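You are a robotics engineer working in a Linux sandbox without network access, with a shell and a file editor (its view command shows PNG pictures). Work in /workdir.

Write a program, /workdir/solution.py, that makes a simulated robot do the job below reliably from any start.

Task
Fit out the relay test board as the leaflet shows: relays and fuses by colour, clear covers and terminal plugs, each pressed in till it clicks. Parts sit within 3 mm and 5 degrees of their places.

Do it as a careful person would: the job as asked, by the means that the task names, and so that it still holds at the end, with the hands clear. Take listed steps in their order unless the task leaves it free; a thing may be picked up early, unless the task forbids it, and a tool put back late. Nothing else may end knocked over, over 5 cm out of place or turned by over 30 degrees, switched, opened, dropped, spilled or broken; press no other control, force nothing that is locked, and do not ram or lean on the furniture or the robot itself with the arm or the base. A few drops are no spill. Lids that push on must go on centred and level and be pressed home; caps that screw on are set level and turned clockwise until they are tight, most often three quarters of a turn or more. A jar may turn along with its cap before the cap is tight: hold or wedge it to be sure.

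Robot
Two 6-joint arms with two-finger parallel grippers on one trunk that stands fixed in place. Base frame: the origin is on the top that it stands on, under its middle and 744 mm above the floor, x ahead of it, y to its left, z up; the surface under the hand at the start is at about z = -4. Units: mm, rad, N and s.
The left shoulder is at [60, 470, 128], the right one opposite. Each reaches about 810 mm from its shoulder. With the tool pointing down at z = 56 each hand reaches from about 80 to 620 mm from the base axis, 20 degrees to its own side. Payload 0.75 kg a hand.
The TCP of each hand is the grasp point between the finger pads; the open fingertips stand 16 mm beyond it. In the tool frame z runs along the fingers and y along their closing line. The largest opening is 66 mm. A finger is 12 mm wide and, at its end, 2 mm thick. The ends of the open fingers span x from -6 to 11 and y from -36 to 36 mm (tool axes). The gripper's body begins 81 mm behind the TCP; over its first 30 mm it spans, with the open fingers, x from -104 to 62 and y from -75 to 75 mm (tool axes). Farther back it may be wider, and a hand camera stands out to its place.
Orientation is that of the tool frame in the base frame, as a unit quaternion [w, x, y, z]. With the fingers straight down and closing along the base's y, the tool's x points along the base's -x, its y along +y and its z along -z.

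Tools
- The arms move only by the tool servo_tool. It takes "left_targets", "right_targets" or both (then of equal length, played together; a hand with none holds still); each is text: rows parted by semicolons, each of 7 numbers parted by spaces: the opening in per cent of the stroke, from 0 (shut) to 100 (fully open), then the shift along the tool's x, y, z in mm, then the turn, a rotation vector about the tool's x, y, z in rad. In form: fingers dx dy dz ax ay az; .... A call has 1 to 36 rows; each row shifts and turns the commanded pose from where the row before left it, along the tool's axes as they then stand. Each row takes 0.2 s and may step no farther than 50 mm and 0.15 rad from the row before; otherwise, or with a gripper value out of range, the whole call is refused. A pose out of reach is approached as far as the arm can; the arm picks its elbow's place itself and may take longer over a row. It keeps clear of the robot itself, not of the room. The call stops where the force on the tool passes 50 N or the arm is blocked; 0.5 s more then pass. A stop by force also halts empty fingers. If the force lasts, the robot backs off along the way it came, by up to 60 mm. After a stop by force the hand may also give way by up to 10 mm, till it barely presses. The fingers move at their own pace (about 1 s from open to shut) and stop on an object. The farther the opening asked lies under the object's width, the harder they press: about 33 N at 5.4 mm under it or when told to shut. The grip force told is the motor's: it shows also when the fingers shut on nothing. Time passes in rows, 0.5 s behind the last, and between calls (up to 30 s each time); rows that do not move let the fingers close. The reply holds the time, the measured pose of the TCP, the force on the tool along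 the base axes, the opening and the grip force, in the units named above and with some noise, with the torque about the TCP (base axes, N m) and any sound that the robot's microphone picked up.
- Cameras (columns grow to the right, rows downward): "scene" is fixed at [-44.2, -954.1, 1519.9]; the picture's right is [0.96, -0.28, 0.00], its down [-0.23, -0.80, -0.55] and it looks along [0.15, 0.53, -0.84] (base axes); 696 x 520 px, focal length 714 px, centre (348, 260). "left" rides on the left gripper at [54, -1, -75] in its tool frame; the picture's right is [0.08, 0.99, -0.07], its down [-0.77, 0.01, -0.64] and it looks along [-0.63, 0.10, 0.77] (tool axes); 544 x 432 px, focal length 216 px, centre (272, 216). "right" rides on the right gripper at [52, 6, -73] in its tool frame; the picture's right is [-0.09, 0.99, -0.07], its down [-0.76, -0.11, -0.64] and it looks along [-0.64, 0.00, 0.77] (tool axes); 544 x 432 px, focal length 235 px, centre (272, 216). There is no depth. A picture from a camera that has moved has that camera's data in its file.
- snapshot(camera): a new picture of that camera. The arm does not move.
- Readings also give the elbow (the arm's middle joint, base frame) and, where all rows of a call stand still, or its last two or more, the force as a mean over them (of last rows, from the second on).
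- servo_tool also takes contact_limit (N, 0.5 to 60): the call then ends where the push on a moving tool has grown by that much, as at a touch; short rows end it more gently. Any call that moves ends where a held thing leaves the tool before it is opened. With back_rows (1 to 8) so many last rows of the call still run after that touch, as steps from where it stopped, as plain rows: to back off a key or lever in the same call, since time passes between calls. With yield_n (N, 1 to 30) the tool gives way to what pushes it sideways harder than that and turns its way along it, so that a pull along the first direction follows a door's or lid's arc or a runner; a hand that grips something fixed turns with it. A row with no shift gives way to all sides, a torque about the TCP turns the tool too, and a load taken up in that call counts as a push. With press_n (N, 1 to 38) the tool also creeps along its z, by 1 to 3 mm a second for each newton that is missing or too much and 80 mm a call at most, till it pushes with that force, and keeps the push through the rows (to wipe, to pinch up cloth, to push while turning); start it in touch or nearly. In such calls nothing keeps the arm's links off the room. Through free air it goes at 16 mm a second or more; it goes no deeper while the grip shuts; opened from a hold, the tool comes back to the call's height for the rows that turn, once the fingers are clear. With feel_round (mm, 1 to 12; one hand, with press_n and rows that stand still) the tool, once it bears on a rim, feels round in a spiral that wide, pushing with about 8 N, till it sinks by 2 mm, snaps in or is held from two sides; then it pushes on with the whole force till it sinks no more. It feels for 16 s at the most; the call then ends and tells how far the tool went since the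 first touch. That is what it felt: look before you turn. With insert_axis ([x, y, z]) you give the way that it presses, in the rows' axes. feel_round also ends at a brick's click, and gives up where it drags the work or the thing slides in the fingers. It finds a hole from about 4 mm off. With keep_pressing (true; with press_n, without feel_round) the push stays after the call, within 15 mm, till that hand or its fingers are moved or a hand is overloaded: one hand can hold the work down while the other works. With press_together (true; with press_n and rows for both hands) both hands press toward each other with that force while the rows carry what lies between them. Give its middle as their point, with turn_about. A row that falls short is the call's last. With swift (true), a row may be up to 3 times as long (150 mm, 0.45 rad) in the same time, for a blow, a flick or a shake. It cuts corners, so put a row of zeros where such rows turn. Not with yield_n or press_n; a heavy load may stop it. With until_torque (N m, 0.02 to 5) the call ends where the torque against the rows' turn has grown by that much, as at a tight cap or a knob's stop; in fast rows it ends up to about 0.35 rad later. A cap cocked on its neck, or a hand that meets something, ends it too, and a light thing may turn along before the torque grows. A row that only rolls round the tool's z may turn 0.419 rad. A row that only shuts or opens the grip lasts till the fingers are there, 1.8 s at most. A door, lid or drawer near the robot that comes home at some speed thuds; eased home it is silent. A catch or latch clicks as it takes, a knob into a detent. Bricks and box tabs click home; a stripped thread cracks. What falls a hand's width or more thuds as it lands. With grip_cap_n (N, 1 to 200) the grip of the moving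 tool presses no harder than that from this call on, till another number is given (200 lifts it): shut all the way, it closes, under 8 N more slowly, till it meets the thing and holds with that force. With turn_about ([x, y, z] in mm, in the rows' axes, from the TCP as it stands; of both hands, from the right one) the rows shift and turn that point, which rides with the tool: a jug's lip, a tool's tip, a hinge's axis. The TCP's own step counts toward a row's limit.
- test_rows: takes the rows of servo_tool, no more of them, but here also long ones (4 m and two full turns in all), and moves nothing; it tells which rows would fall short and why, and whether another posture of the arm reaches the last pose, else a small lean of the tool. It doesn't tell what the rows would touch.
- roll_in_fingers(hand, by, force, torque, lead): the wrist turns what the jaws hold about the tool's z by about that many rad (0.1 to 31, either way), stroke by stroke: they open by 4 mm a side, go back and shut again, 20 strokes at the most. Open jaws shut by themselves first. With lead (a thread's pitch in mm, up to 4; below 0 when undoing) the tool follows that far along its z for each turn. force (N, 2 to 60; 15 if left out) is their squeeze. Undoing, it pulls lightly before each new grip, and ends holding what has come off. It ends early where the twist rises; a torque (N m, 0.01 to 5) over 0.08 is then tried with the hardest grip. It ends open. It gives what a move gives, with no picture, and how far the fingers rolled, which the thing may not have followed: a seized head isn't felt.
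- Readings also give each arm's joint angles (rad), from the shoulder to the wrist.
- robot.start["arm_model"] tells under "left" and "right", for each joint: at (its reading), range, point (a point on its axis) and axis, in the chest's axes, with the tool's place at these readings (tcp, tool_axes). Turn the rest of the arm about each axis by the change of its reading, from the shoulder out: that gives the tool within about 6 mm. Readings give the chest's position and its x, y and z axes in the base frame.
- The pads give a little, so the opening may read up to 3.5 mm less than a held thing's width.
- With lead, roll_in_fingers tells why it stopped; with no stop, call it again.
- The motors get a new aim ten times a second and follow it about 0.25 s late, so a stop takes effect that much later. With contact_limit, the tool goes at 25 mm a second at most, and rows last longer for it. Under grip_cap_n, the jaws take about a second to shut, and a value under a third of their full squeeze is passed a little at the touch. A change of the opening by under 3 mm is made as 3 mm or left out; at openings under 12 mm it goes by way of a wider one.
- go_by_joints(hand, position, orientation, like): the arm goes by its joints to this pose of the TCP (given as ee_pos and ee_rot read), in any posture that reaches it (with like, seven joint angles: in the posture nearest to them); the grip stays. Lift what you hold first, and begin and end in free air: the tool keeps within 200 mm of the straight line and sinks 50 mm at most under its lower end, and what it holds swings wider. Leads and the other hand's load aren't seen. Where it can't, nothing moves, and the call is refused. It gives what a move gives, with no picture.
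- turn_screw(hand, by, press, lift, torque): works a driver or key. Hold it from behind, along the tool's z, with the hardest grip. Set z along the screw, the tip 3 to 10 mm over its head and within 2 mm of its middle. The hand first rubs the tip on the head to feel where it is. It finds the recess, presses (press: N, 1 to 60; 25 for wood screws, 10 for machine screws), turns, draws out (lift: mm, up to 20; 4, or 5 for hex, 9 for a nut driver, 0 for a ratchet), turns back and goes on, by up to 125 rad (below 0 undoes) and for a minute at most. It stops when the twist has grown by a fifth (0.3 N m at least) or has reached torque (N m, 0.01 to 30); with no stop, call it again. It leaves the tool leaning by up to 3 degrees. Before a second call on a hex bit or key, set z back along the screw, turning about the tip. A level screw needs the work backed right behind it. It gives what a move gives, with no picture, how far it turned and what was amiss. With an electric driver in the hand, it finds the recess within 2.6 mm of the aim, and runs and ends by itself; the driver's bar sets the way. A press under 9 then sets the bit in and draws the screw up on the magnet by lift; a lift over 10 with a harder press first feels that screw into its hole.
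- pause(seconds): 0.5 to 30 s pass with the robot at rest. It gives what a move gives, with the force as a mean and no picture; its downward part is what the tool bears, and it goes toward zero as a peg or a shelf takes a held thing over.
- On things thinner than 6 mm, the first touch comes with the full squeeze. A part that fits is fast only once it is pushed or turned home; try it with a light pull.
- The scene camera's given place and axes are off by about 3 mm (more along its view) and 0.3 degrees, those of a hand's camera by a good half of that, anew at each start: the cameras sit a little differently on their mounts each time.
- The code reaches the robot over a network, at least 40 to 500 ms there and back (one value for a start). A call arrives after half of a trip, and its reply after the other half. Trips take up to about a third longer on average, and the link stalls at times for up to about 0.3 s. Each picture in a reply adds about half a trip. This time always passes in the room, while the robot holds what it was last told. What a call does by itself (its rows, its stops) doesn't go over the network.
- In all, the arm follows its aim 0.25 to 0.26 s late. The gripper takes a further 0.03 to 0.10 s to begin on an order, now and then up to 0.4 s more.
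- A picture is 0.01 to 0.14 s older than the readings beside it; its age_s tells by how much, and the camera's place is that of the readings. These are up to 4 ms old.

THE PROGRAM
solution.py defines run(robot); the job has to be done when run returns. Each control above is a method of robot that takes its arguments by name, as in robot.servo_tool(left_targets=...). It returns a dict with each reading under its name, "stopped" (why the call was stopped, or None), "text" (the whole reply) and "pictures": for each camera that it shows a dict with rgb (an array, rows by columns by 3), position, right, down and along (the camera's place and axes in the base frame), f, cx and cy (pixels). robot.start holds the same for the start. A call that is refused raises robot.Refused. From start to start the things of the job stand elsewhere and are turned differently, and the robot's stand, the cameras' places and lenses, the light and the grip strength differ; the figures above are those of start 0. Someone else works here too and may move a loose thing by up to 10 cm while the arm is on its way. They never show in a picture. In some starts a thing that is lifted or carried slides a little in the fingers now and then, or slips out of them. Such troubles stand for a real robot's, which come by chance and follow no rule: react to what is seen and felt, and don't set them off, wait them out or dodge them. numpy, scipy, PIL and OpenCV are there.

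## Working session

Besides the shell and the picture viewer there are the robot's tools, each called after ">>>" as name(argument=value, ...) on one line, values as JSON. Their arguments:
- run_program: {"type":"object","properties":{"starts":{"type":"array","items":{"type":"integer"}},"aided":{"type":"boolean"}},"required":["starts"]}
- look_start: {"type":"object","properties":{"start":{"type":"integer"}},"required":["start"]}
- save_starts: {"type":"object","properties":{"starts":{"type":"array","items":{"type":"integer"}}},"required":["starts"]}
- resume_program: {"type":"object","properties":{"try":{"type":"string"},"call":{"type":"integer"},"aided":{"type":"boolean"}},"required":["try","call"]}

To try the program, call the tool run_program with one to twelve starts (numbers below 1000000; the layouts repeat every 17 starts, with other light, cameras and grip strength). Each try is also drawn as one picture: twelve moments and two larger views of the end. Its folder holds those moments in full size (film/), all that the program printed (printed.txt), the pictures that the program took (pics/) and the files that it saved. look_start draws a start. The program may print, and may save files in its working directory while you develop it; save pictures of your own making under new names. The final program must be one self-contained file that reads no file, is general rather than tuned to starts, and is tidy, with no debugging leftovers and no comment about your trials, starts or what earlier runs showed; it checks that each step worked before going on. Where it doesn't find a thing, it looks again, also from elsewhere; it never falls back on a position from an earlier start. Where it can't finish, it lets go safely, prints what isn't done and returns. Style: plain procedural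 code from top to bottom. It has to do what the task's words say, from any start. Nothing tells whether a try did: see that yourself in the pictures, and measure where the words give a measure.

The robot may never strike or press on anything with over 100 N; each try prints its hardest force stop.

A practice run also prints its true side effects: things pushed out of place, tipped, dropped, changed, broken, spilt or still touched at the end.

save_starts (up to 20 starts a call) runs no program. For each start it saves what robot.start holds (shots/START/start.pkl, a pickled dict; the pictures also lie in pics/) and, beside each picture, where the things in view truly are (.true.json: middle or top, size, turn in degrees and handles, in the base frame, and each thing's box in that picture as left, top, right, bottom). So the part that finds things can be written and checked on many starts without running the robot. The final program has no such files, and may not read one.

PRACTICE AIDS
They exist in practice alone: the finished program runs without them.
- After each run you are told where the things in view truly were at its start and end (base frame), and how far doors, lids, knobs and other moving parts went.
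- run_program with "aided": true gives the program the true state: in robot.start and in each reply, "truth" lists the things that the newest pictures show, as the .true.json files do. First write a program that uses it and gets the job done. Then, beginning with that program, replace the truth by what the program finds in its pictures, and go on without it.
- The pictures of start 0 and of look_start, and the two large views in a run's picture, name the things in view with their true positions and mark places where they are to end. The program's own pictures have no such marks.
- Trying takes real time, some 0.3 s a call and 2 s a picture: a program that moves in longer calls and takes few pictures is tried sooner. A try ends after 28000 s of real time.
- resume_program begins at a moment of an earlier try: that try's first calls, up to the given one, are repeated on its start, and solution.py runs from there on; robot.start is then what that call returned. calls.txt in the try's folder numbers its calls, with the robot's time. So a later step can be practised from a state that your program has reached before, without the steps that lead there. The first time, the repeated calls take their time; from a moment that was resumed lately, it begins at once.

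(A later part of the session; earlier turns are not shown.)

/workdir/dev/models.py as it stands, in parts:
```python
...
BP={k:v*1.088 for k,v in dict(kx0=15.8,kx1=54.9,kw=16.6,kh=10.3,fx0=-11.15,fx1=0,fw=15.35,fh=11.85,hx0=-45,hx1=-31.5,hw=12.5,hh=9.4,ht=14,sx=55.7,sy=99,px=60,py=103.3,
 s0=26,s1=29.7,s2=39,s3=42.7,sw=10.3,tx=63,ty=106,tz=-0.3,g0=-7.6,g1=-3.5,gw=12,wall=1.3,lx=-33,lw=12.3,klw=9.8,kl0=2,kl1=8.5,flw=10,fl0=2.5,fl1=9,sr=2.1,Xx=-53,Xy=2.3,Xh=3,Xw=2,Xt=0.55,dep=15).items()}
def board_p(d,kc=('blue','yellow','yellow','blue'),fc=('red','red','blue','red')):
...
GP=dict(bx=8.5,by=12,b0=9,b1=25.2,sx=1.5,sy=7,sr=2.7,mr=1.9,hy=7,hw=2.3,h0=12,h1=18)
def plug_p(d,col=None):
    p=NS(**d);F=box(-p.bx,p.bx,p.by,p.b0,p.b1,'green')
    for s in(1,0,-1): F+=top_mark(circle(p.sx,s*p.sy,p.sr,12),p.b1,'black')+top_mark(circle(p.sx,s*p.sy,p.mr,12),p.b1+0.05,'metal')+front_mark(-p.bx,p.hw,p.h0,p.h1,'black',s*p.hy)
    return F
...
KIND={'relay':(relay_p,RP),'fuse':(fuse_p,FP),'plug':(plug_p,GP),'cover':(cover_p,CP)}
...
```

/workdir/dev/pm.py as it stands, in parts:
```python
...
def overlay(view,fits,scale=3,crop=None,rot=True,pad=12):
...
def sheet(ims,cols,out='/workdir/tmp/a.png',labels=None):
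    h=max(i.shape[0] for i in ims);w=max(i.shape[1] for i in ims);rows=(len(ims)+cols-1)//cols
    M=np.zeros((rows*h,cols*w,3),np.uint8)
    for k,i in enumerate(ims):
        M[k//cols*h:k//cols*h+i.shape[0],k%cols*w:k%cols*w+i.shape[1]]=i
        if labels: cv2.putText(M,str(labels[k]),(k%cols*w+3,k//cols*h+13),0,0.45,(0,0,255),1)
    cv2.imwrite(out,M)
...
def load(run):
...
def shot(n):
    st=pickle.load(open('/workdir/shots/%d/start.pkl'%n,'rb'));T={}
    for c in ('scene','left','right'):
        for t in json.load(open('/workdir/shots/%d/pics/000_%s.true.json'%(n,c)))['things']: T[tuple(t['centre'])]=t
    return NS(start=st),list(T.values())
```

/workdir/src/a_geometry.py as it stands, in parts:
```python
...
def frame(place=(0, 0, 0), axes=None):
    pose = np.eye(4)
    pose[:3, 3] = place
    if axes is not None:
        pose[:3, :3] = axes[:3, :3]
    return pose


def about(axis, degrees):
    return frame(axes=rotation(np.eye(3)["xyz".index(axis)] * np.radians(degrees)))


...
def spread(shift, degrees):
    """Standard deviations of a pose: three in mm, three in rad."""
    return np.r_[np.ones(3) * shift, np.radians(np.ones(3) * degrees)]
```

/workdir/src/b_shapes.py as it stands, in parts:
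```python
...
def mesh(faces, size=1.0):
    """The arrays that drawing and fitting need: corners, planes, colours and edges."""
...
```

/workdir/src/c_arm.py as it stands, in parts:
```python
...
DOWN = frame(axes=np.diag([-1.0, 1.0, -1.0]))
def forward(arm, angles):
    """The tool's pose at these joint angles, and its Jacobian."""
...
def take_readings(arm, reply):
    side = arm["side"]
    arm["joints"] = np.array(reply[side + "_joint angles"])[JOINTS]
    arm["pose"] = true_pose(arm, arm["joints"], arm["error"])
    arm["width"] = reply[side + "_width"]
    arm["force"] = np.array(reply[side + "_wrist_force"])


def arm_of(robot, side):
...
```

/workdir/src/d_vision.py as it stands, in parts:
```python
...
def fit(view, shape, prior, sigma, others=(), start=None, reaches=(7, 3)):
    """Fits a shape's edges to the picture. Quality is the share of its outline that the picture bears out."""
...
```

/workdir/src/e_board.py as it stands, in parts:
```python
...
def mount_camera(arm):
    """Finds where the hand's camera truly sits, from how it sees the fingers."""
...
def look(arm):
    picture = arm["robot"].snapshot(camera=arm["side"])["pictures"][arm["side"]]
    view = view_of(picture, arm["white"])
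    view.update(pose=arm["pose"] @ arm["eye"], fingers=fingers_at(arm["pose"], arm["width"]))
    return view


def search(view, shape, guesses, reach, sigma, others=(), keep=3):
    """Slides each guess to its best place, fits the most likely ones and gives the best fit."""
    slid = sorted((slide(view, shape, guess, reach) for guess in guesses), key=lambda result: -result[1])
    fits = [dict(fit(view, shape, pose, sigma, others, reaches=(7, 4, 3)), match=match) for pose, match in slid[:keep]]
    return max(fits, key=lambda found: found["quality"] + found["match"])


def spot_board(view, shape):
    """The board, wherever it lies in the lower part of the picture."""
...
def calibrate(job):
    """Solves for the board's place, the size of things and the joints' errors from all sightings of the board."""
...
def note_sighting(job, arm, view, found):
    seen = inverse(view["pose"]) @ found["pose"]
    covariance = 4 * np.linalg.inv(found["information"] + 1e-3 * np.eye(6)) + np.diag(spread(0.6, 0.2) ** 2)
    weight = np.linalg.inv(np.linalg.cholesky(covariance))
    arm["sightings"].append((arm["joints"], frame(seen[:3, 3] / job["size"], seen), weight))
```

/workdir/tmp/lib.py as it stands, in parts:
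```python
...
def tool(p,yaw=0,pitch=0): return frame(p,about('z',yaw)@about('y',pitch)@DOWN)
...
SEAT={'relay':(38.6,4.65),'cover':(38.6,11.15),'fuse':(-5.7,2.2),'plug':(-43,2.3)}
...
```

```bash
cd /workdir; for s in 0 9; do grep -E ' (5|35) tau' runs/010_start$s/debug.txt | cut -c1-200; done; cat > tmp/a.py <<'E'
import pickle,numpy as np
np.set_printoptions(suppress=True,linewidth=200,precision=1)
for s in (0,9):
    D,P=pickle.load(open('runs/010_start%d/d.pkl'%s,'rb'))
    for side in (1,-1):
        d=[x for x in D if x[0]==side];n,q0,q,aim,q1,q2,q3,f1,f2,f3=[np.array([x[i] for x in d]) for i in range(1,11)]
        print(s,side,'q2-q1',(q2-q1).std(0)*1000,'q3-q2',(q3-q2).std(0)*1000,'F',f1.std(0),f2.std(0),f3.std(0))
        for name,qq in (('q1',q1),('q3',q3)):
            o=[]
            for j in range(6):
                m=np.abs(q-q0)[:,j]>0.002;w=np.sign(q-q0)[m,j];e=(aim-qq)[m,j]*1000
                if m.sum()<4: o.append('-');continue
                A=np.c_[w,np.ones(len(w))];x=np.linalg.lstsq(A,e,rcond=None)[0];r=e-A@x
                o.append('%.1f(%.1f/%.1f)'%(x[0],r[n[m]==1].std(),r[n[m]==5].std()))
            print('   ',name,*o)
E
python tmp/a.py 2>/dev/null
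```

```text
86 1 5 tau [0.   2.29 1.31 0.   0.01 0.  ] dq [ 0.  0.  0.  0. -2.  0.] F [-0.3  4.1  9.9] 
89 1 35 tau [ 0.   16.05  9.16  0.    0.04  0.  ] dq [ 3.  1. -2. -5.  2.  5.] F [-0.3  8.5 32.9] 
104 1 5 tau [ 0.    2.33  1.56 -0.08  0.41  0.  ] dq [ 0.  0.  3.  1. -5. -1.] F [-1.4  7.6 10.9] 
107 1 35 tau [ 0.   16.29 10.89 -0.54  2.9   0.  ] dq [ 0.  2. -4. -7.  7.  6.] F [-1.  12.1 36. ] 
120 1 5 tau [ 0.    2.27  1.3   0.32 -0.05 -0.  ] dq [ 0.  0.  0.  0.  0. -2.] F [-1.   1.7  8.6] 
123 1 35 tau [ 0.   15.9   9.12  2.21 -0.38 -0.  ] dq [ 1.  0.  1. -5.  0. -4.] F [-2.4  5.8 37. ] 
214 -1 5 tau [ 0.    2.3   1.31 -0.    0.    0.  ] dq [0. 0. 0. 0. 0. 0.] F [-0.1 -2.2 11.2] 
217 -1 35 tau [ 0.   16.12  9.15 -0.02  0.03  0.  ] dq [ 0.  4. -7.  0. 10. -2.] F [ -2.4 -14.4  33.8] 
232 -1 5 tau [ 0.    2.33  1.57 -0.08  0.41  0.  ] dq [ 0.  0.  2.  5.  0. -7.] F [-2.2 -6.3 11.5] 
235 -1 35 tau [ 0.   16.31 10.96 -0.57  2.89  0.  ] dq [ 2.  0. -1. -5.  5.  8.] F [-1.9 -9.7 36.2] 
251 -1 5 tau [ 0.    2.28  1.29  0.31 -0.06  0.  ] dq [ 0. -2.  2.  1.  0. -4.] F [-1.2 -4.   9.9] 
254 -1 35 tau [ 0.   15.93  9.01  2.2  -0.44  0.  ] dq [ 0.  0. -1.  1.  2. -5.] F [-1.6 -4.8 34. ] 
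85 1 5 tau [ 0.    2.28  1.3  -0.   -0.   -0.  ] dq [-1. -1.  2.  3. -3. -2.] F [-0.3 -4.4 12.9] 
88 1 35 tau [ 0.   15.95  9.11 -0.01 -0.03 -0.  ] dq [-1. -3.  5.  3. -7. -2.] F [-1.5  8.2 36.5] 
102 1 5 tau [ 0.    2.33  1.58 -0.08  0.41  0.  ] dq [0. 0. 0. 1. 0. 0.] F [-1.9  4.9 11.2] 
105 1 35 tau [ 0.   16.3  11.04 -0.59  2.9   0.  ] dq [ -4.   1.  -1.  17.   6. -19.] F [-0.9  6.1 39.5] 
120 1 5 tau [ 0.    2.27  1.3   0.31 -0.06  0.  ] dq [0. 0. 0. 0. 0. 0.] F [0.8 2.4 5.3] 
123 1 35 tau [ 0.   15.89  9.07  2.2  -0.4   0.  ] dq [ 0.  2. -2.  2.  1. -9.] F [-1.5  4.7 30.4] 
213 -1 5 tau [ 0.    2.3   1.31 -0.   -0.   -0.  ] dq [0. 0. 0. 0. 1. 0.] F [-1.9 -9.6 10.9] 
216 -1 35 tau [ 0.   16.07  9.16 -0.01 -0.02 -0.  ] dq [ 0.  4. -6.  0.  8.  0.] F [ -3.  -11.9  35.5] 
230 -1 5 tau [ 0.    2.33  1.58 -0.08  0.42  0.  ] dq [ 0.  0.  0.  2.  0. -3.] F [-1.8 -4.6  8.3] 
233 -1 35 tau [ 0.   16.32 11.07 -0.58  2.94  0.  ] dq [-2.  3. -5.  2. 12. -3.] F [ -2.6 -14.8  33.6] 
247 -1 5 tau [ 0.    2.26  1.3   0.31 -0.06  0.  ] dq [  2.  -4.   8.  -7. -10.   5.] F [ 0.6  8.8 10.3] 
250 -1 35 tau [ 0.   15.85  9.08  2.18 -0.39  0.  ] dq [ 2. -4.  7. -7. -8.  3.] F [ 1.  -8.4 31. ] 
0 1 q2-q1 [0.7 1.3 1.  0.  1.3 0.5] q3-q2 [0. 0. 0. 0. 0. 0.] F [ 4.6 10.4  2.2] [ 5.  10.7  2. ] [ 5.  10.7  2.1]
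    q1 2.1(1.5/0.8) 14.9(2.1/2.9) 5.7(3.5/3.3) 1.5(1.8/1.3) 3.6(4.8/3.2) 2.0(3.6/2.0)
    q3 1.9(2.0/0.8) 14.2(2.3/2.8) 5.4(3.2/3.5) 1.5(1.8/1.3) 3.3(4.6/3.2) 1.8(3.4/1.9)
0 -1 q2-q1 [0.4 1.  1.7 0.  1.  0.4] q3-q2 [0. 0. 0. 0. 0. 0.] F [ 4.9 10.8  2. ] [ 4.9 11.2  1.9] [ 4.9 11.3  1.9]
    q1 2.3(2.0/1.3) 15.2(2.3/1.3) 7.0(4.5/3.3) 2.4(0.9/1.3) 3.9(3.9/2.6) 3.7(1.5/2.8)
    q3 2.2(1.9/1.2) 14.7(2.2/1.0) 6.1(4.0/2.8) 2.4(0.9/1.3) 3.5(3.9/2.3) 3.6(1.4/2.9)
9 1 q2-q1 [0.6 0.6 0.9 0.  1.3 0.6] q3-q2 [0. 0. 0. 0. 0. 0.] F [ 4.6 10.   1.7] [4.6 9.7 1.8] [4.4 9.3 2.1]
    q1 2.6(1.2/1.4) 15.3(4.3/3.5) 9.3(5.0/5.7) 1.3(1.0/1.0) 6.3(4.0/4.4) 2.7(3.0/3.0)
    q3 2.5(1.2/1.4) 15.2(4.0/3.6) 9.1(5.1/5.6) 1.3(1.0/1.0) 5.7(4.0/4.6) 2.5(3.0/2.8)
9 -1 q2-q1 [0.8 0.8 0.9 0.5 1.2 0.2] q3-q2 [0. 0. 0. 0. 0. 0.] F [ 5.  10.7  2.4] [ 4.9 10.7  2.3] [ 4.9 10.7  2.2]
    q1 2.0(1.9/0.7) 16.0(3.5/3.3) 5.2(5.6/6.4) 0.2(1.4/1.8) 3.5(4.3/3.3) 2.2(2.0/2.6)
    q3 1.8(1.5/0.8) 15.7(3.5/3.3) 4.9(5.8/6.6) -0.4(1.5/1.8) 3.0(4.2/3.5) 2.2(2.0/2.7)
```

```bash
cd /workdir && cat > tmp/a.py <<'E'
exec(open('dev/pm.py').read())
np.set_printoptions(precision=1)
for s,side in ((9,-1),):
    D,P=pickle.load(open('runs/010_start%d/d.pkl'%s,'rb'));a=arm_of(shot(s)[0],'left' if side>0 else 'right')
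    for x in D:
        if x[0]!=side: continue
        _,n,q0,q,aim,q1,q2,q3,f1,f2,f3=x;T,J=forward(a,q3)
        print(n,'step',np.round((q-q0)*1000).astype(int),'miss',np.round((q3-q)*1000).astype(int),'e',np.round((aim-q3)*1000).astype(int),'tau',-(J[:3,:3].T@f3)/1000,'cart',(J@(q3-q))[:3],(J@(q3-q))[3:]*1000)
E
python tmp/a.py
```

```text
1 step [ -6 -10 -10   3  24  -5] miss [-5  3  3  9  2 -5] e [  2 -17  -8  -6   2   1] tau [ 0.2 -2.6 -0.7] cart [ 0.1 -1.4 -2.4] [-3.6 11.7 -1.3]
5 step [ 13  -9  19  -9 -18  13] miss [-2  2 -3  6  0 -3] e [  5 -16   8  -9  -4   7] tau [0.1 0.5 4.2] cart [0.1 0.6 0. ] [3.2 5.2 0. ]
1 step [  1  24 -32  -6   9   3] miss [-1 -6 14  6 -5 -3] e [  4  20 -19  -9   9   7] tau [-0.1 -1.4 -3.8] cart [-1.4 -2.  -0.9] [-0.5  6.8  0. ]
5 step [  0 -10  31  -6 -25   1] miss [ 0  5 -8  2  7 -1] e [  4 -19  13  -5 -11   5] tau [0.1 0.7 4.4] cart [-0.1  0.6 -0. ] [-2.1  3.2  0.7]
1 step [  4  -4 -16  -2  16   5] miss [-2  2 -5  2 12 -3] e [  5 -16   0  -5  -8   7] tau [-0.1 -1.8  0.4] cart [ 0.1 -1.2  0.5] [-6.6  5.3  0.8]
5 step [-9 -7 -2 -2  0 -8] miss [-4  0  4  4 -9 -4] e [  1 -14  -8  -6   1   0] tau [ 0.2 -2.2 -0.3] cart [ 1.4  0.4 -0.9] [ 7.   1.3 -0.6]
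1 step [13 18 -5 -4 -7 13] miss [-2 -6  3  2 -1 -5] e [ 5 20 -8 -5 -3  9] tau [-0.1  0.2 -1.5] cart [ 0.4 -0.6  2. ] [4.3 0.4 2.7]
5 step [ 1 -9  3 -2 10  5] miss [-1 -8 13  2 -5 -5] e [ 4 -6 -8 -4  9  9] tau [0.3 0.5 4. ] cart [-0.5 -1.9  0.1] [0.7 2.  2.7]
1 step [ -3  11  13  -2 -25   0] miss [-2 -8 11  2 -3  6] e [-1 22 -6 -5 -1  3] tau [0.1 1.5 0.5] cart [-0.2 -1.8  1. ] [ 1.6  1.6 -8.4]
5 step [  9   4 -36  -2  32   1] miss [-1 -2 10  2 -1  0] e [  4  16 -15  -4   5   4] tau [ 0.1 -1.6 -3.7] cart [-0.7 -2.  -1.7] [-4.8  4.5 -1.3]
1 step [-6 -5  4 -2 -6 -7] miss [-8 -4  3  1  3 -3] e [  5 -10   2  -4  -7  -1] tau [ 0.1 -0.7  2.3] cart [ 3.2 -2.7  1.3] [-0.6  1.5 -5.1]
5 step [13  4  1 -1 -6  8] miss [-2 -4  6  1 -3  2] e [ 5 17 -1 -4 -1  2] tau [0.3 1.  1.5] cart [ 0.3 -1.   0.3] [ 1.2  0.7 -4.1]
1 step [ 7 12 -4 -1 -7  3] miss [-2  0 -3  1 -1  1] e [ 5 14 -2 -4 -3  3] tau [-0.5 -0.5 -2.3] cart [1.1 0.5 1. ] [ 3.9 -0.5 -3.1]
5 step [ -7   2 -11  -1  13 -10] miss [-3 -2  2  1  2 -8] e [ 0 16 -7 -4  2  4] tau [-0.  -1.4 -3.5] cart [ 0.8 -1.4  0.5] [-1.5  2.   4.9]
1 step [ 0 -4 -8 -1  9  5] miss [-4  3 -4  4  9 -3] e [  4 -17  -1  -7  -5   7] tau [-0.3 -2.8 -1.1] cart [ 0.7 -1.1 -0.3] [-4.8  6.7 -1.5]
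5 step [  6  10 -14  -4  -3   5] miss [-2 -3  0  2  1 -1] e [ 5 17 -5 -4 -4  5] tau [-0.1 -1.  -3.6] cart [ 0.6 -0.4  1.3] [ 2.5  1.2 -1.2]
1 step [  2   6   9  -2 -13   1] miss [-2 -6  3  2  2 -1] e [ 5 20  2 -5 -6  5] tau [0.1 1.6 1.2] cart [ 0.2 -1.1  2.1] [ 1.6  1.6 -1.3]
5 step [  8  -6  30  -2 -22   7] miss [-3 -3  2  1 -2 -2] e [  6 -11   3  -3  -2   6] tau [ 0.3 -0.   3.8] cart [ 1.3 -0.8  0.6] [ 2.1  0.3 -1.2]
1 step [ 4  5 -9 -1  6  3] miss [-2 -3  0  1  3  0] e [ 5 17 -5 -4  1  4] tau [ 0.1 -1.4 -3.8] cart [ 0.5 -0.8  1.5] [ 0.3  1.1 -2.1]
5 step [-2 -8  7 -1  1 -3] miss [-2  2  0  1  2 -7] e [  0 -16   5  -4  -2   3] tau [-0.4  0.8  4.3] cart [ 0.7 -1.  -0.9] [-3.4  2.8  3.9]
1 step [  1  21 -35  -1  10   5] miss [-1 -3  2  1  6  2] e [ 4 17 -7 -4 -2  2] tau [ 0.1 -1.6 -3.8] cart [-0.3 -1.7  0.8] [-4.3  3.2 -3.1]
5 step [ -1   3 -18  -1  10  -4] miss [-4 -3  9  1  2 -8] e [  1  16 -14  -4   2   5] tau [ 0.3 -1.4 -3.6] cart [ 0.6 -3.  -1.2] [-7.   4.5  3.9]
1 step [ 16  -8  20  -1 -21  20] miss [-2 -8 10  1 -2 -1] e [ 5 -6 -5 -4 -2  5] tau [0.8 0.6 4.2] cart [-0.1 -1.9  1.4] [ 1.2  0.7 -1.1]
5 step [ -9  11 -15  -1   5 -10] miss [-5 -9 11  1 -3 -1] e [  2  23 -16  -4   7  -3] tau [-0.1 -1.4 -3.8] cart [ 1.1 -2.6  1.3] [ 1.2  0.7 -4.1]
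```

```bash
cd /workdir
cat >> dev/pm.py <<'E'
def replay(run):
    """calibrates from the first ten hand pictures of an experiment; gives job, {log index: view}"""
    L=pickle.load(open('/workdir/runs/%s/log.pkl'%run,'rb'));rb=NS(start=L[0][1]);V={}
    job={'arms':{s:arm_of(rb,s) for s in('left','right')},'size':1.0};n=0
    for a in job['arms'].values(): mount_camera(a);a['sightings']=[]
    g=globals();d=g['debug'];g['debug']=lambda *a:0
    for k,(t,r) in enumerate(L[1:],1):
        if t!='snap':
            if 'left_width' in r:
                for a in job['arms'].values(): take_readings(a,r)
            continue
        if r['args']['camera']=='scene': continue
        arm=job['arms'][r['args']['camera']];rb.snapshot=lambda camera:r;v=V[k]=look(arm);v['tool']=arm['pose'];v['truth']=r.get('truth');n+=1
        if n<=10:
            shape=mesh(board_p(BP),job['size'])
            f=spot_board(v,shape) if not arm['sightings'] else search(v,shape,[job['board']],20,spread(8,3))
            if f['quality']>0.4: job.setdefault('board',f['pose']);note_sighting(job,arm,v,f);calibrate(job)
            v.pop('maps',None)
    g['debug']=d
    return job,V
E
cat > tmp/a.py <<'E'
exec(open('dev/pm.py').read());exec(open('tmp/lib.py').read())
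job,V=replay('009_start0');s=job['size'];B=mesh(board_p(BP),s);ims=[]
for k,kind,col,i,rel in ((44,'relay','blue',0,(-1.7,-.4,9)),(77,'cover',None,0,(.9,0,36.6)),(125,'fuse','red',3,(-.3,-.3,15.4)),(173,'plug',None,3,(-.2,-.8,16))):
    v=V[k];M=mesh(KIND[kind][0](KIND[kind][1],col),s);P=job['board']@frame(np.array([SEAT[kind][0],(1.5-i)*54.4,SEAT[kind][1]])*s+rel)
    b=fit(v,B,job['board'],spread(2,.7),[(M,P)]);f=fit(v,M,P,spread(1.5,2),[(B,b['pose'])]);print(b['quality'],f['quality'],np.sqrt(np.diag(np.linalg.inv(f['information'])))*[1,1,1,57,57,57])
    ims.append(overlay(v,[f],5.5,(105,125)))
M=mesh(plug_p(GP),s)
for k,T in ((157,tool([260,-120,130],-90,40)),(159,frame([260,-120,130],about('x',30)@DOWN))):
    f=search(V[k],M,[T@DOWN@frame((-1.74,0,-33))],1,spread(4,2));ims.append(overlay(V[k],[f],11,(52,62)))
sheet(ims,3)
E
python tmp/a.py
```

```text
0.5982557890496244 0.30211984281450316 [0.17 0.22 0.32 0.41 0.3  0.44]
0.6395001212075808 0.6714575256535605 [0.18 0.24 0.24 0.43 0.68 0.34]
0.4881543278470211 0.3308819318577922 [0.34 0.59 0.58 1.3  0.51 0.89]
0.46508182555434197 0.4455403633643219 [0.3  0.46 0.47 1.21 0.6  0.81]
```

View /workdir/tmp/a.png

```bash
cd /workdir && sed -i 's/T@DOWN@frame((-1.74,0,-33))\],1,spread(4,2))/T@DOWN@frame((-1.74,0,-33)),spread(4,2))/; s/f=search(V\[k\],M,\[/f=fit(V[k],M,/' tmp/a.py && python tmp/a.py >/dev/null
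```

```text
(no output)
```

View /workdir/tmp/a.png

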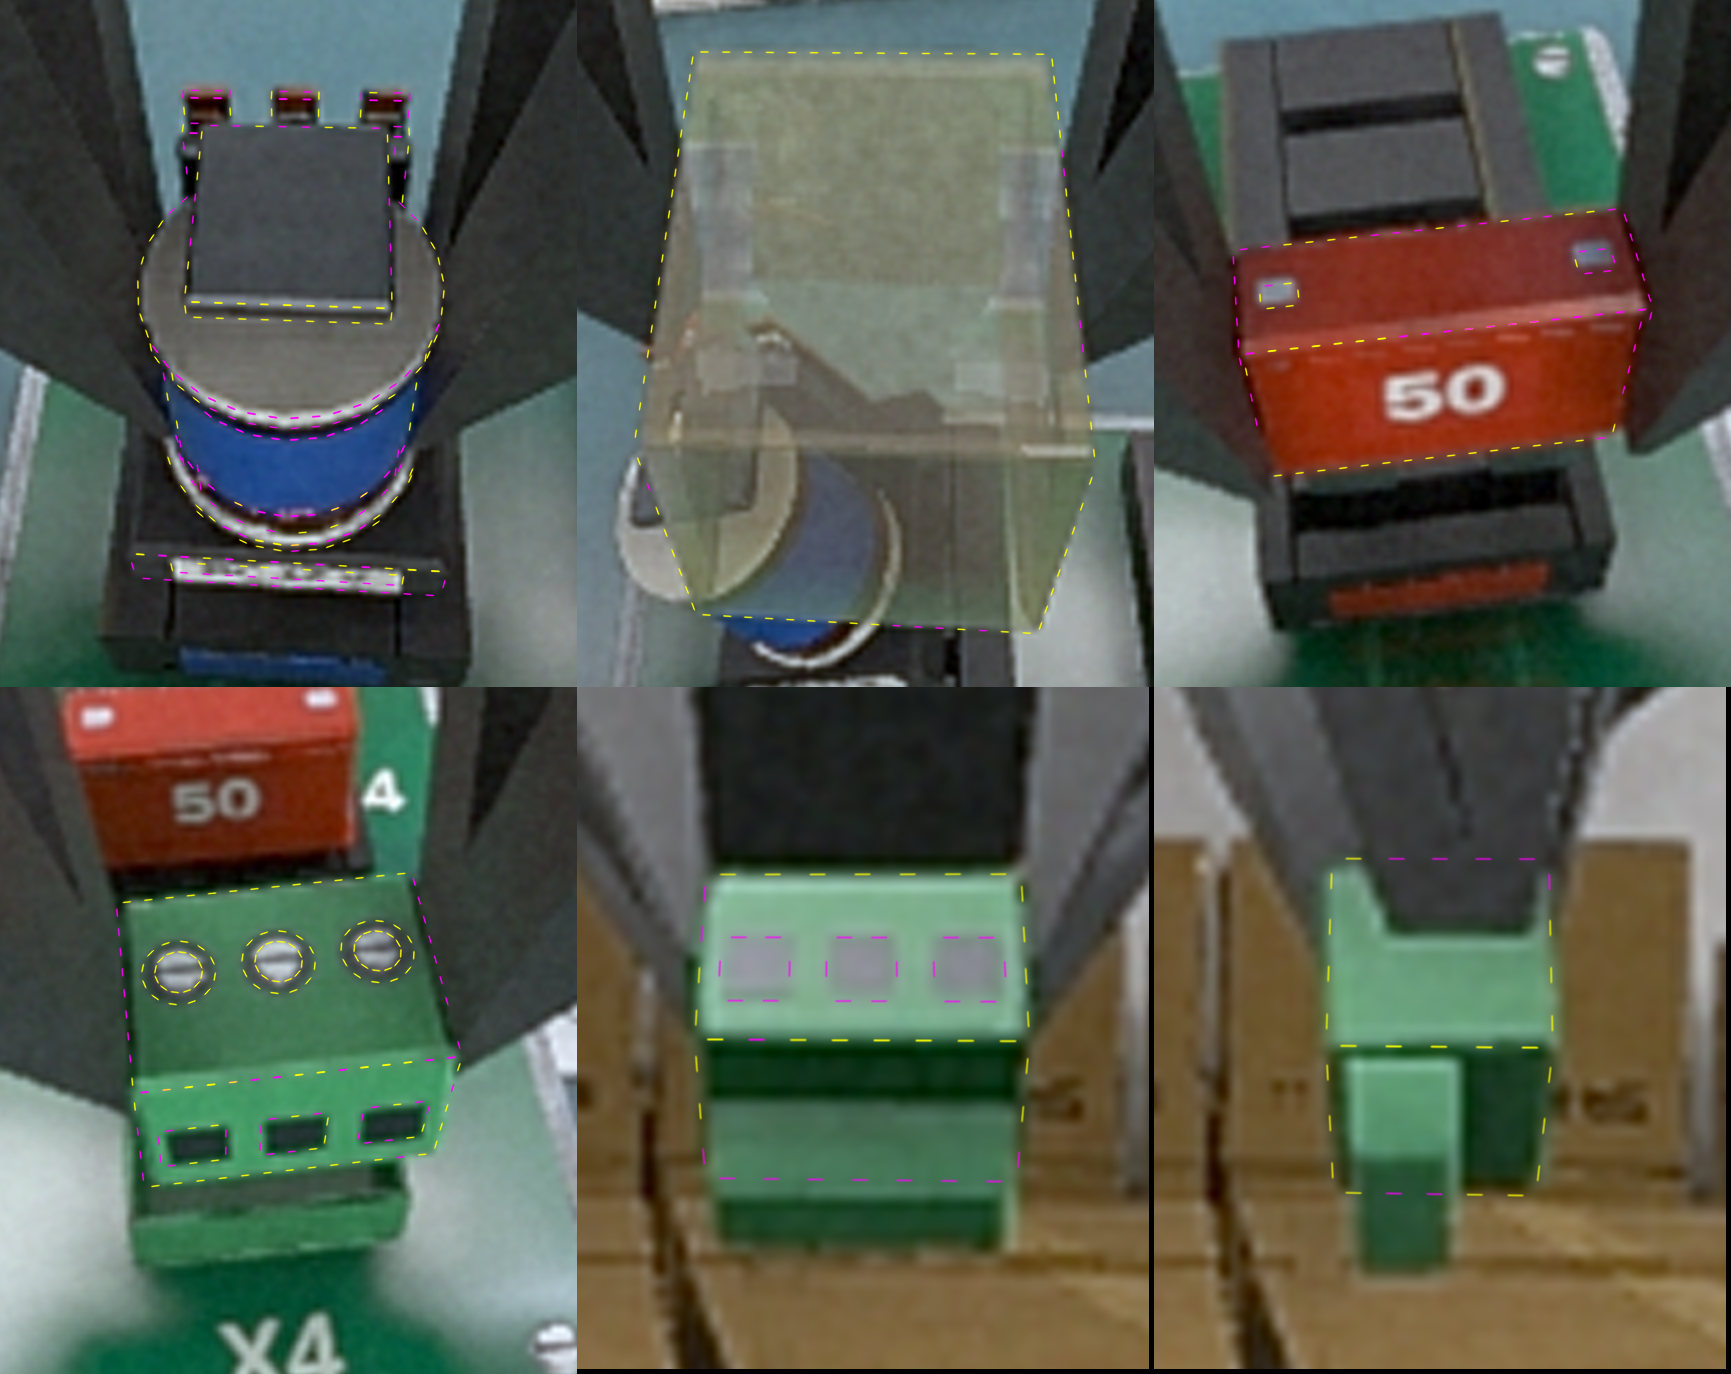

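```bash
cd /workdir && wc -l src/*.py dev/*.py tmp/lib.py && ls runs tmp | head -100
```

```text
   65 src/a_geometry.py
   55 src/b_shapes.py
  124 src/c_arm.py
  243 src/d_vision.py
   70 src/e_board.py
   37 dev/ann_board.py
   53 dev/base0.py
    3 dev/build.py
    8 dev/dump.py
   29 dev/kin.py
   61 dev/models.py
   18 dev/mont.py
   91 dev/pm.py
   14 dev/rec.py
   80 tmp/lib.py
  951 total
runs:
002_start6
003_start0
004_start0
005_start17
005_start34
006_start0
007_start0
008_start14
008_start2
008_start9
009_start0
010_start0
010_start9

tmp:
a.png
a.py
b.png
boards.pkl
c.png
cal.py
cover.png
e1.py
e2.py
e3.py
e4.py
fing.py
fing2.py
fitdims.py
fuse.png
lib.py
obs_board.pkl
obs_cover.pkl
obs_fuse.pkl
obs_plug.pkl
obs_relay.pkl
plug.png
relay.png
sc0.png
sc1.png
sc2.png
stiff.py
tab.py
v
w
```

```bash
cd /workdir && cat src/a_geometry.py src/b_shapes.py src/c_arm.py
```

```text
"""Fits out the relay test board: relays, covers, fuses and terminal plugs."""
import cv2
import numpy as np
from scipy.optimize import least_squares
from scipy.spatial import ConvexHull
from scipy.spatial.transform import Rotation


# ---------------------------------------------------------------- poses (4 x 4, mm)

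def unit(v):
    return v / np.maximum(np.linalg.norm(v, axis=-1, keepdims=True), 1e-9)


def rotation(vector):
    return cv2.Rodrigues(np.asarray(vector, float))[0]


def turn_of(matrix):
    return Rotation.from_matrix(matrix[:3, :3]).as_rotvec()


def frame(place=(0, 0, 0), axes=None):
    pose = np.eye(4)
    pose[:3, 3] = place
    if axes is not None:
        pose[:3, :3] = axes[:3, :3]
    return pose


def about(axis, degrees):
    return frame(axes=rotation(np.eye(3)["xyz".index(axis)] * np.radians(degrees)))


def inverse(pose):
    return frame(-pose[:3, :3].T @ pose[:3, 3], pose[:3, :3].T)


def carry(pose, points):
    return np.asarray(points, float) @ pose[:3, :3].T + pose[:3, 3]


def nudged(pose, step):
    """The pose shifted by step[:3] and turned about its own origin by step[3:]."""
    return frame(pose[:3, 3] + step[:3], rotation(step[3:]) @ pose[:3, :3])


def gap(pose, goal):
    """The step that nudges pose into goal."""
    return np.r_[goal[:3, 3] - pose[:3, 3], turn_of(goal[:3, :3] @ pose[:3, :3].T)]


def heading(pose):
    return np.degrees(np.arctan2(pose[1, 0], pose[0, 0]))


def wrapped(degrees, period=360):
    return (degrees + period / 2) % period - period / 2


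def spread(shift, degrees):
    """Standard deviations of a pose: three in mm, three in rad."""
    return np.r_[np.ones(3) * shift, np.radians(np.ones(3) * degrees)]


# ---------------------------------------------------------------- shapes
# A shape is a list of convex faces (corners, paint). Its x points to the board's back,
# its y to the left and its z up. All shapes share one size factor, which is measured.

PAINT = {
    "black": (0.2, 0.2, 0.21), "slot": (0.07, 0.07, 0.07), "iron": (0.45, 0.46, 0.5),
    "metal": (0.8, 0.8, 0.82), "white": (1.0, 1.0, 0.97), "cream": (1.05, 1.02, 0.92),
    "copper": (0.58, 0.28, 0.13), "blue": (0.12, 0.25, 0.68), "yellow": (0.68, 0.53, 0.1),
    "red": (0.75, 0.16, 0.13), "green": (0.26, 0.62, 0.3), "laminate": (0.14, 0.48, 0.28),
    "clear": (0.8, 0.72, 0.5), "finger": (0.15, 0.15, 0.15)}
PAINTS = list(PAINT)


def prism(outline, z0, z1, paint, top=None):
    """An upright prism over an anticlockwise outline."""
    low, high = [np.c_[outline, np.full(len(outline), z)] for z in (z0, z1)]
    sides = [(np.array([low[i - 1], low[i], high[i], high[i - 1]]), paint) for i in range(len(low))]
    return sides + [(high, top or paint), (low[::-1], paint)]


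def oblong(x0, x1, half, y=0):
    return np.array([(x0, y - half), (x1, y - half), (x1, y + half), (x0, y + half)], float)


def circle(x, y, radius, corners=24):
    angle = np.arange(corners) * 2 * np.pi / corners
    return np.c_[x + radius * np.cos(angle), y + radius * np.sin(angle)]


def box(x0, x1, half, z0, z1, paint, y=0):
    return prism(oblong(x0, x1, half, y), z0, z1, paint)


def top_mark(outline, z, paint):
    return [(np.c_[outline, np.full(len(outline), z + 0.05)], paint)]


def front_mark(x, half, z0, z1, paint, y=0):
    corners = [(y + half, z0), (y - half, z0), (y - half, z1), (y + half, z1)]
    return [(np.c_[np.full(4, x - 0.05), corners], paint)]


def mesh(faces, size=1.0):
    """The arrays that drawing and fitting need: corners, planes, colours and edges."""
    corners = np.vstack([face for face, _ in faces]) * size
    counts = np.array([len(face) for face, _ in faces])
    first = np.cumsum(counts) - counts
    normals = unit(np.cross(corners[first + 1] - corners[first], corners[first + 2] - corners[first]))
    following = np.arange(len(corners)) + 1
    following[first + counts - 1] = first
    return {"corners": corners, "first": first, "counts": counts, "normals": normals,
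            "following": following, "owner": np.repeat(np.arange(len(faces)), counts),
            "paint": np.array([PAINTS.index(paint) for _, paint in faces])}


# ---------------------------------------------------------------- the arms
# "joints" are the readings. The true angles differ from them by "error", which is measured
# on the board. Friction makes each joint trail its commanded angle ("aim") by its "play".

JOINTS = [0, 1, 3, 4, 5, 6]
STROKE = 66.0
DOWN = frame(axes=np.diag([-1.0, 1.0, -1.0]))


def forward(arm, angles):
    """The tool's pose at these joint angles, and its Jacobian."""
    chain, axes, points = np.eye(4), [], []
    for axis, point, angle in zip(arm["axes"], arm["points"], angles - arm["zero"]):
        axes.append(chain[:3, :3] @ axis)
        points.append(carry(chain, point))
        turn = rotation(axis * angle)
        chain = chain @ frame(point - turn @ point, turn)
    pose = chain @ arm["tool"]
    return pose, np.vstack([np.cross(axes, pose[:3, 3] - points).T, np.transpose(axes)])


def bend(arm, joints, error):
    """How far the true angles lie from the readings: an offset, and a sag that grows with the lever."""
    return error[:6] + error[6:] * forward(arm, joints)[1][2] / 500


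def true_pose(arm, joints, error):
    return forward(arm, joints + bend(arm, joints, error))[0]


def posture(arm, goal, margin=0.03):
    """The joint readings at which the tool truly stands at the goal, or None if it can't."""
    angles = arm["zero"].copy()
    now, then = [(pose[:3, 3] - 200 * pose[:3, 2] - arm["points"][0])[:2] for pose in (arm["tool"], goal)]
    angles[0] += arm["axes"][0, 2] * np.arctan2(now[0] * then[1] - now[1] * then[0], now @ then)
    pose, jacobian = forward(arm, angles)
    angles[5] += gap(pose, goal)[3:] @ jacobian[3:, 5]
    for _ in range(16):
        pose, jacobian = forward(arm, angles)
        step = np.linalg.lstsq(jacobian, gap(pose, goal), rcond=None)[0]
        angles += step / max(1, np.abs(step).max() / 0.5)
        if np.abs(step).max() < 1e-3:
            joints = wrapped(angles - bend(arm, angles, arm["error"]), 2 * np.pi)
            room = np.minimum(joints - arm["range"][:, 0], arm["range"][:, 1] - joints)
            return joints if np.all(room > margin * np.array([1, 1, 3, 1, 1, 1])) else None
    return None


def take_readings(arm, reply):
    side = arm["side"]
    arm["joints"] = np.array(reply[side + "_joint angles"])[JOINTS]
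    arm["pose"] = true_pose(arm, arm["joints"], arm["error"])
    arm["width"] = reply[side + "_width"]
    arm["force"] = np.array(reply[side + "_wrist_force"])


def arm_of(robot, side):
    model = robot.start["arm_model"][side]
    chest = np.array(robot.start["chest position"])
    arm = {"robot": robot, "side": side, "zero": np.array(model["at"])[JOINTS],
           "range": np.array(model["range"])[JOINTS], "axes": unit(np.array(model["axis"])[JOINTS]),
           "points": np.array(model["point"])[JOINTS] + chest, "opening": STROKE, "error": np.zeros(12),
           "tool": frame(model["tcp"] + chest, Rotation.from_matrix(np.transpose(model["tool_axes"])).as_matrix()),
           "play": np.array([3, 14, 5, 3, 4, 4]) / 1000}
    take_readings(arm, robot.start)
    arm["aim"] = arm["joints"]
    return arm


def send(arm, aims, trust=1.0, **options):
    """Commands these joint angles, one row each, and works out from the readings where the aim now lies."""
    for first in range(0, len(aims), 36):
        rows, expected, command = [], arm["joints"], forward(arm, arm["aim"])[0]
        for aim in aims[first:first + 36]:
            before, command = command, forward(arm, aim)[0]
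            step = inverse(before) @ command
            row = np.r_[100 * arm["opening"] / STROKE, step[:3, 3], turn_of(step)]
            rows.append(" ".join("%.5f" % value for value in row))
            expected = np.clip(expected, aim - arm["play"], aim + arm["play"])
        reply = arm["robot"].servo_tool(**{arm["side"] + "_targets": "; ".join(rows)}, **options)
        take_readings(arm, reply)
        if reply["stopped"]:
            arm["aim"] = arm["joints"]
            break
        arm["aim"] = aim + trust * (arm["joints"] - expected)
    return reply


def follow(arm, path, trust=1.0, **options):
    """Takes the joints along a path of readings, leading each by its play."""
    aims, before, lead = [], arm["joints"], arm["aim"] - arm["joints"]
    for joints in path:
        moves = np.abs(joints - before) > 0.0009
        lead = np.where(moves, np.sign(joints - before) * arm["play"], lead)
        before = np.where(moves, joints, before)
        aims.append(before + lead)
    return send(arm, aims, trust, **options)


def straight(arm, start, goal, stride):
    """The joint readings along a straight line, as far as they are within reach."""
    step = gap(start, goal)
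    count = int(max(np.linalg.norm(step[:3]) / stride, np.linalg.norm(step[3:]) / 0.08)) + 1
    path = [posture(arm, nudged(start, step * (i + 1) / count), 0.01) for i in range(count)]
    return [joints for joints in path if joints is not None]


def swing(arm, start, goal):
    """The joint readings from one posture to another, in steps that fit into rows."""
    poses = [forward(arm, start + (goal - start) * i / 8)[0] for i in range(9)]
    steps = np.array([gap(a, b) for a, b in zip(poses, poses[1:])]).reshape(8, 2, 3)
    count = int(8 * np.max(np.linalg.norm(steps, axis=2) / (28, 0.1))) + 1
    return [start + (goal - start) * part for part in np.r_[0.3 / count, (np.arange(count) + 0.7) / count, 1]]


def glide(arm, goal, stride=15.0, **options):
    return follow(arm, straight(arm, arm["pose"], goal, stride) or [arm["joints"]], **options)


def grip(arm, opening, **options):
    arm["opening"] = float(np.clip(opening, 0, STROKE))
    return send(arm, [arm["aim"]] * 2, 0, **options)
```

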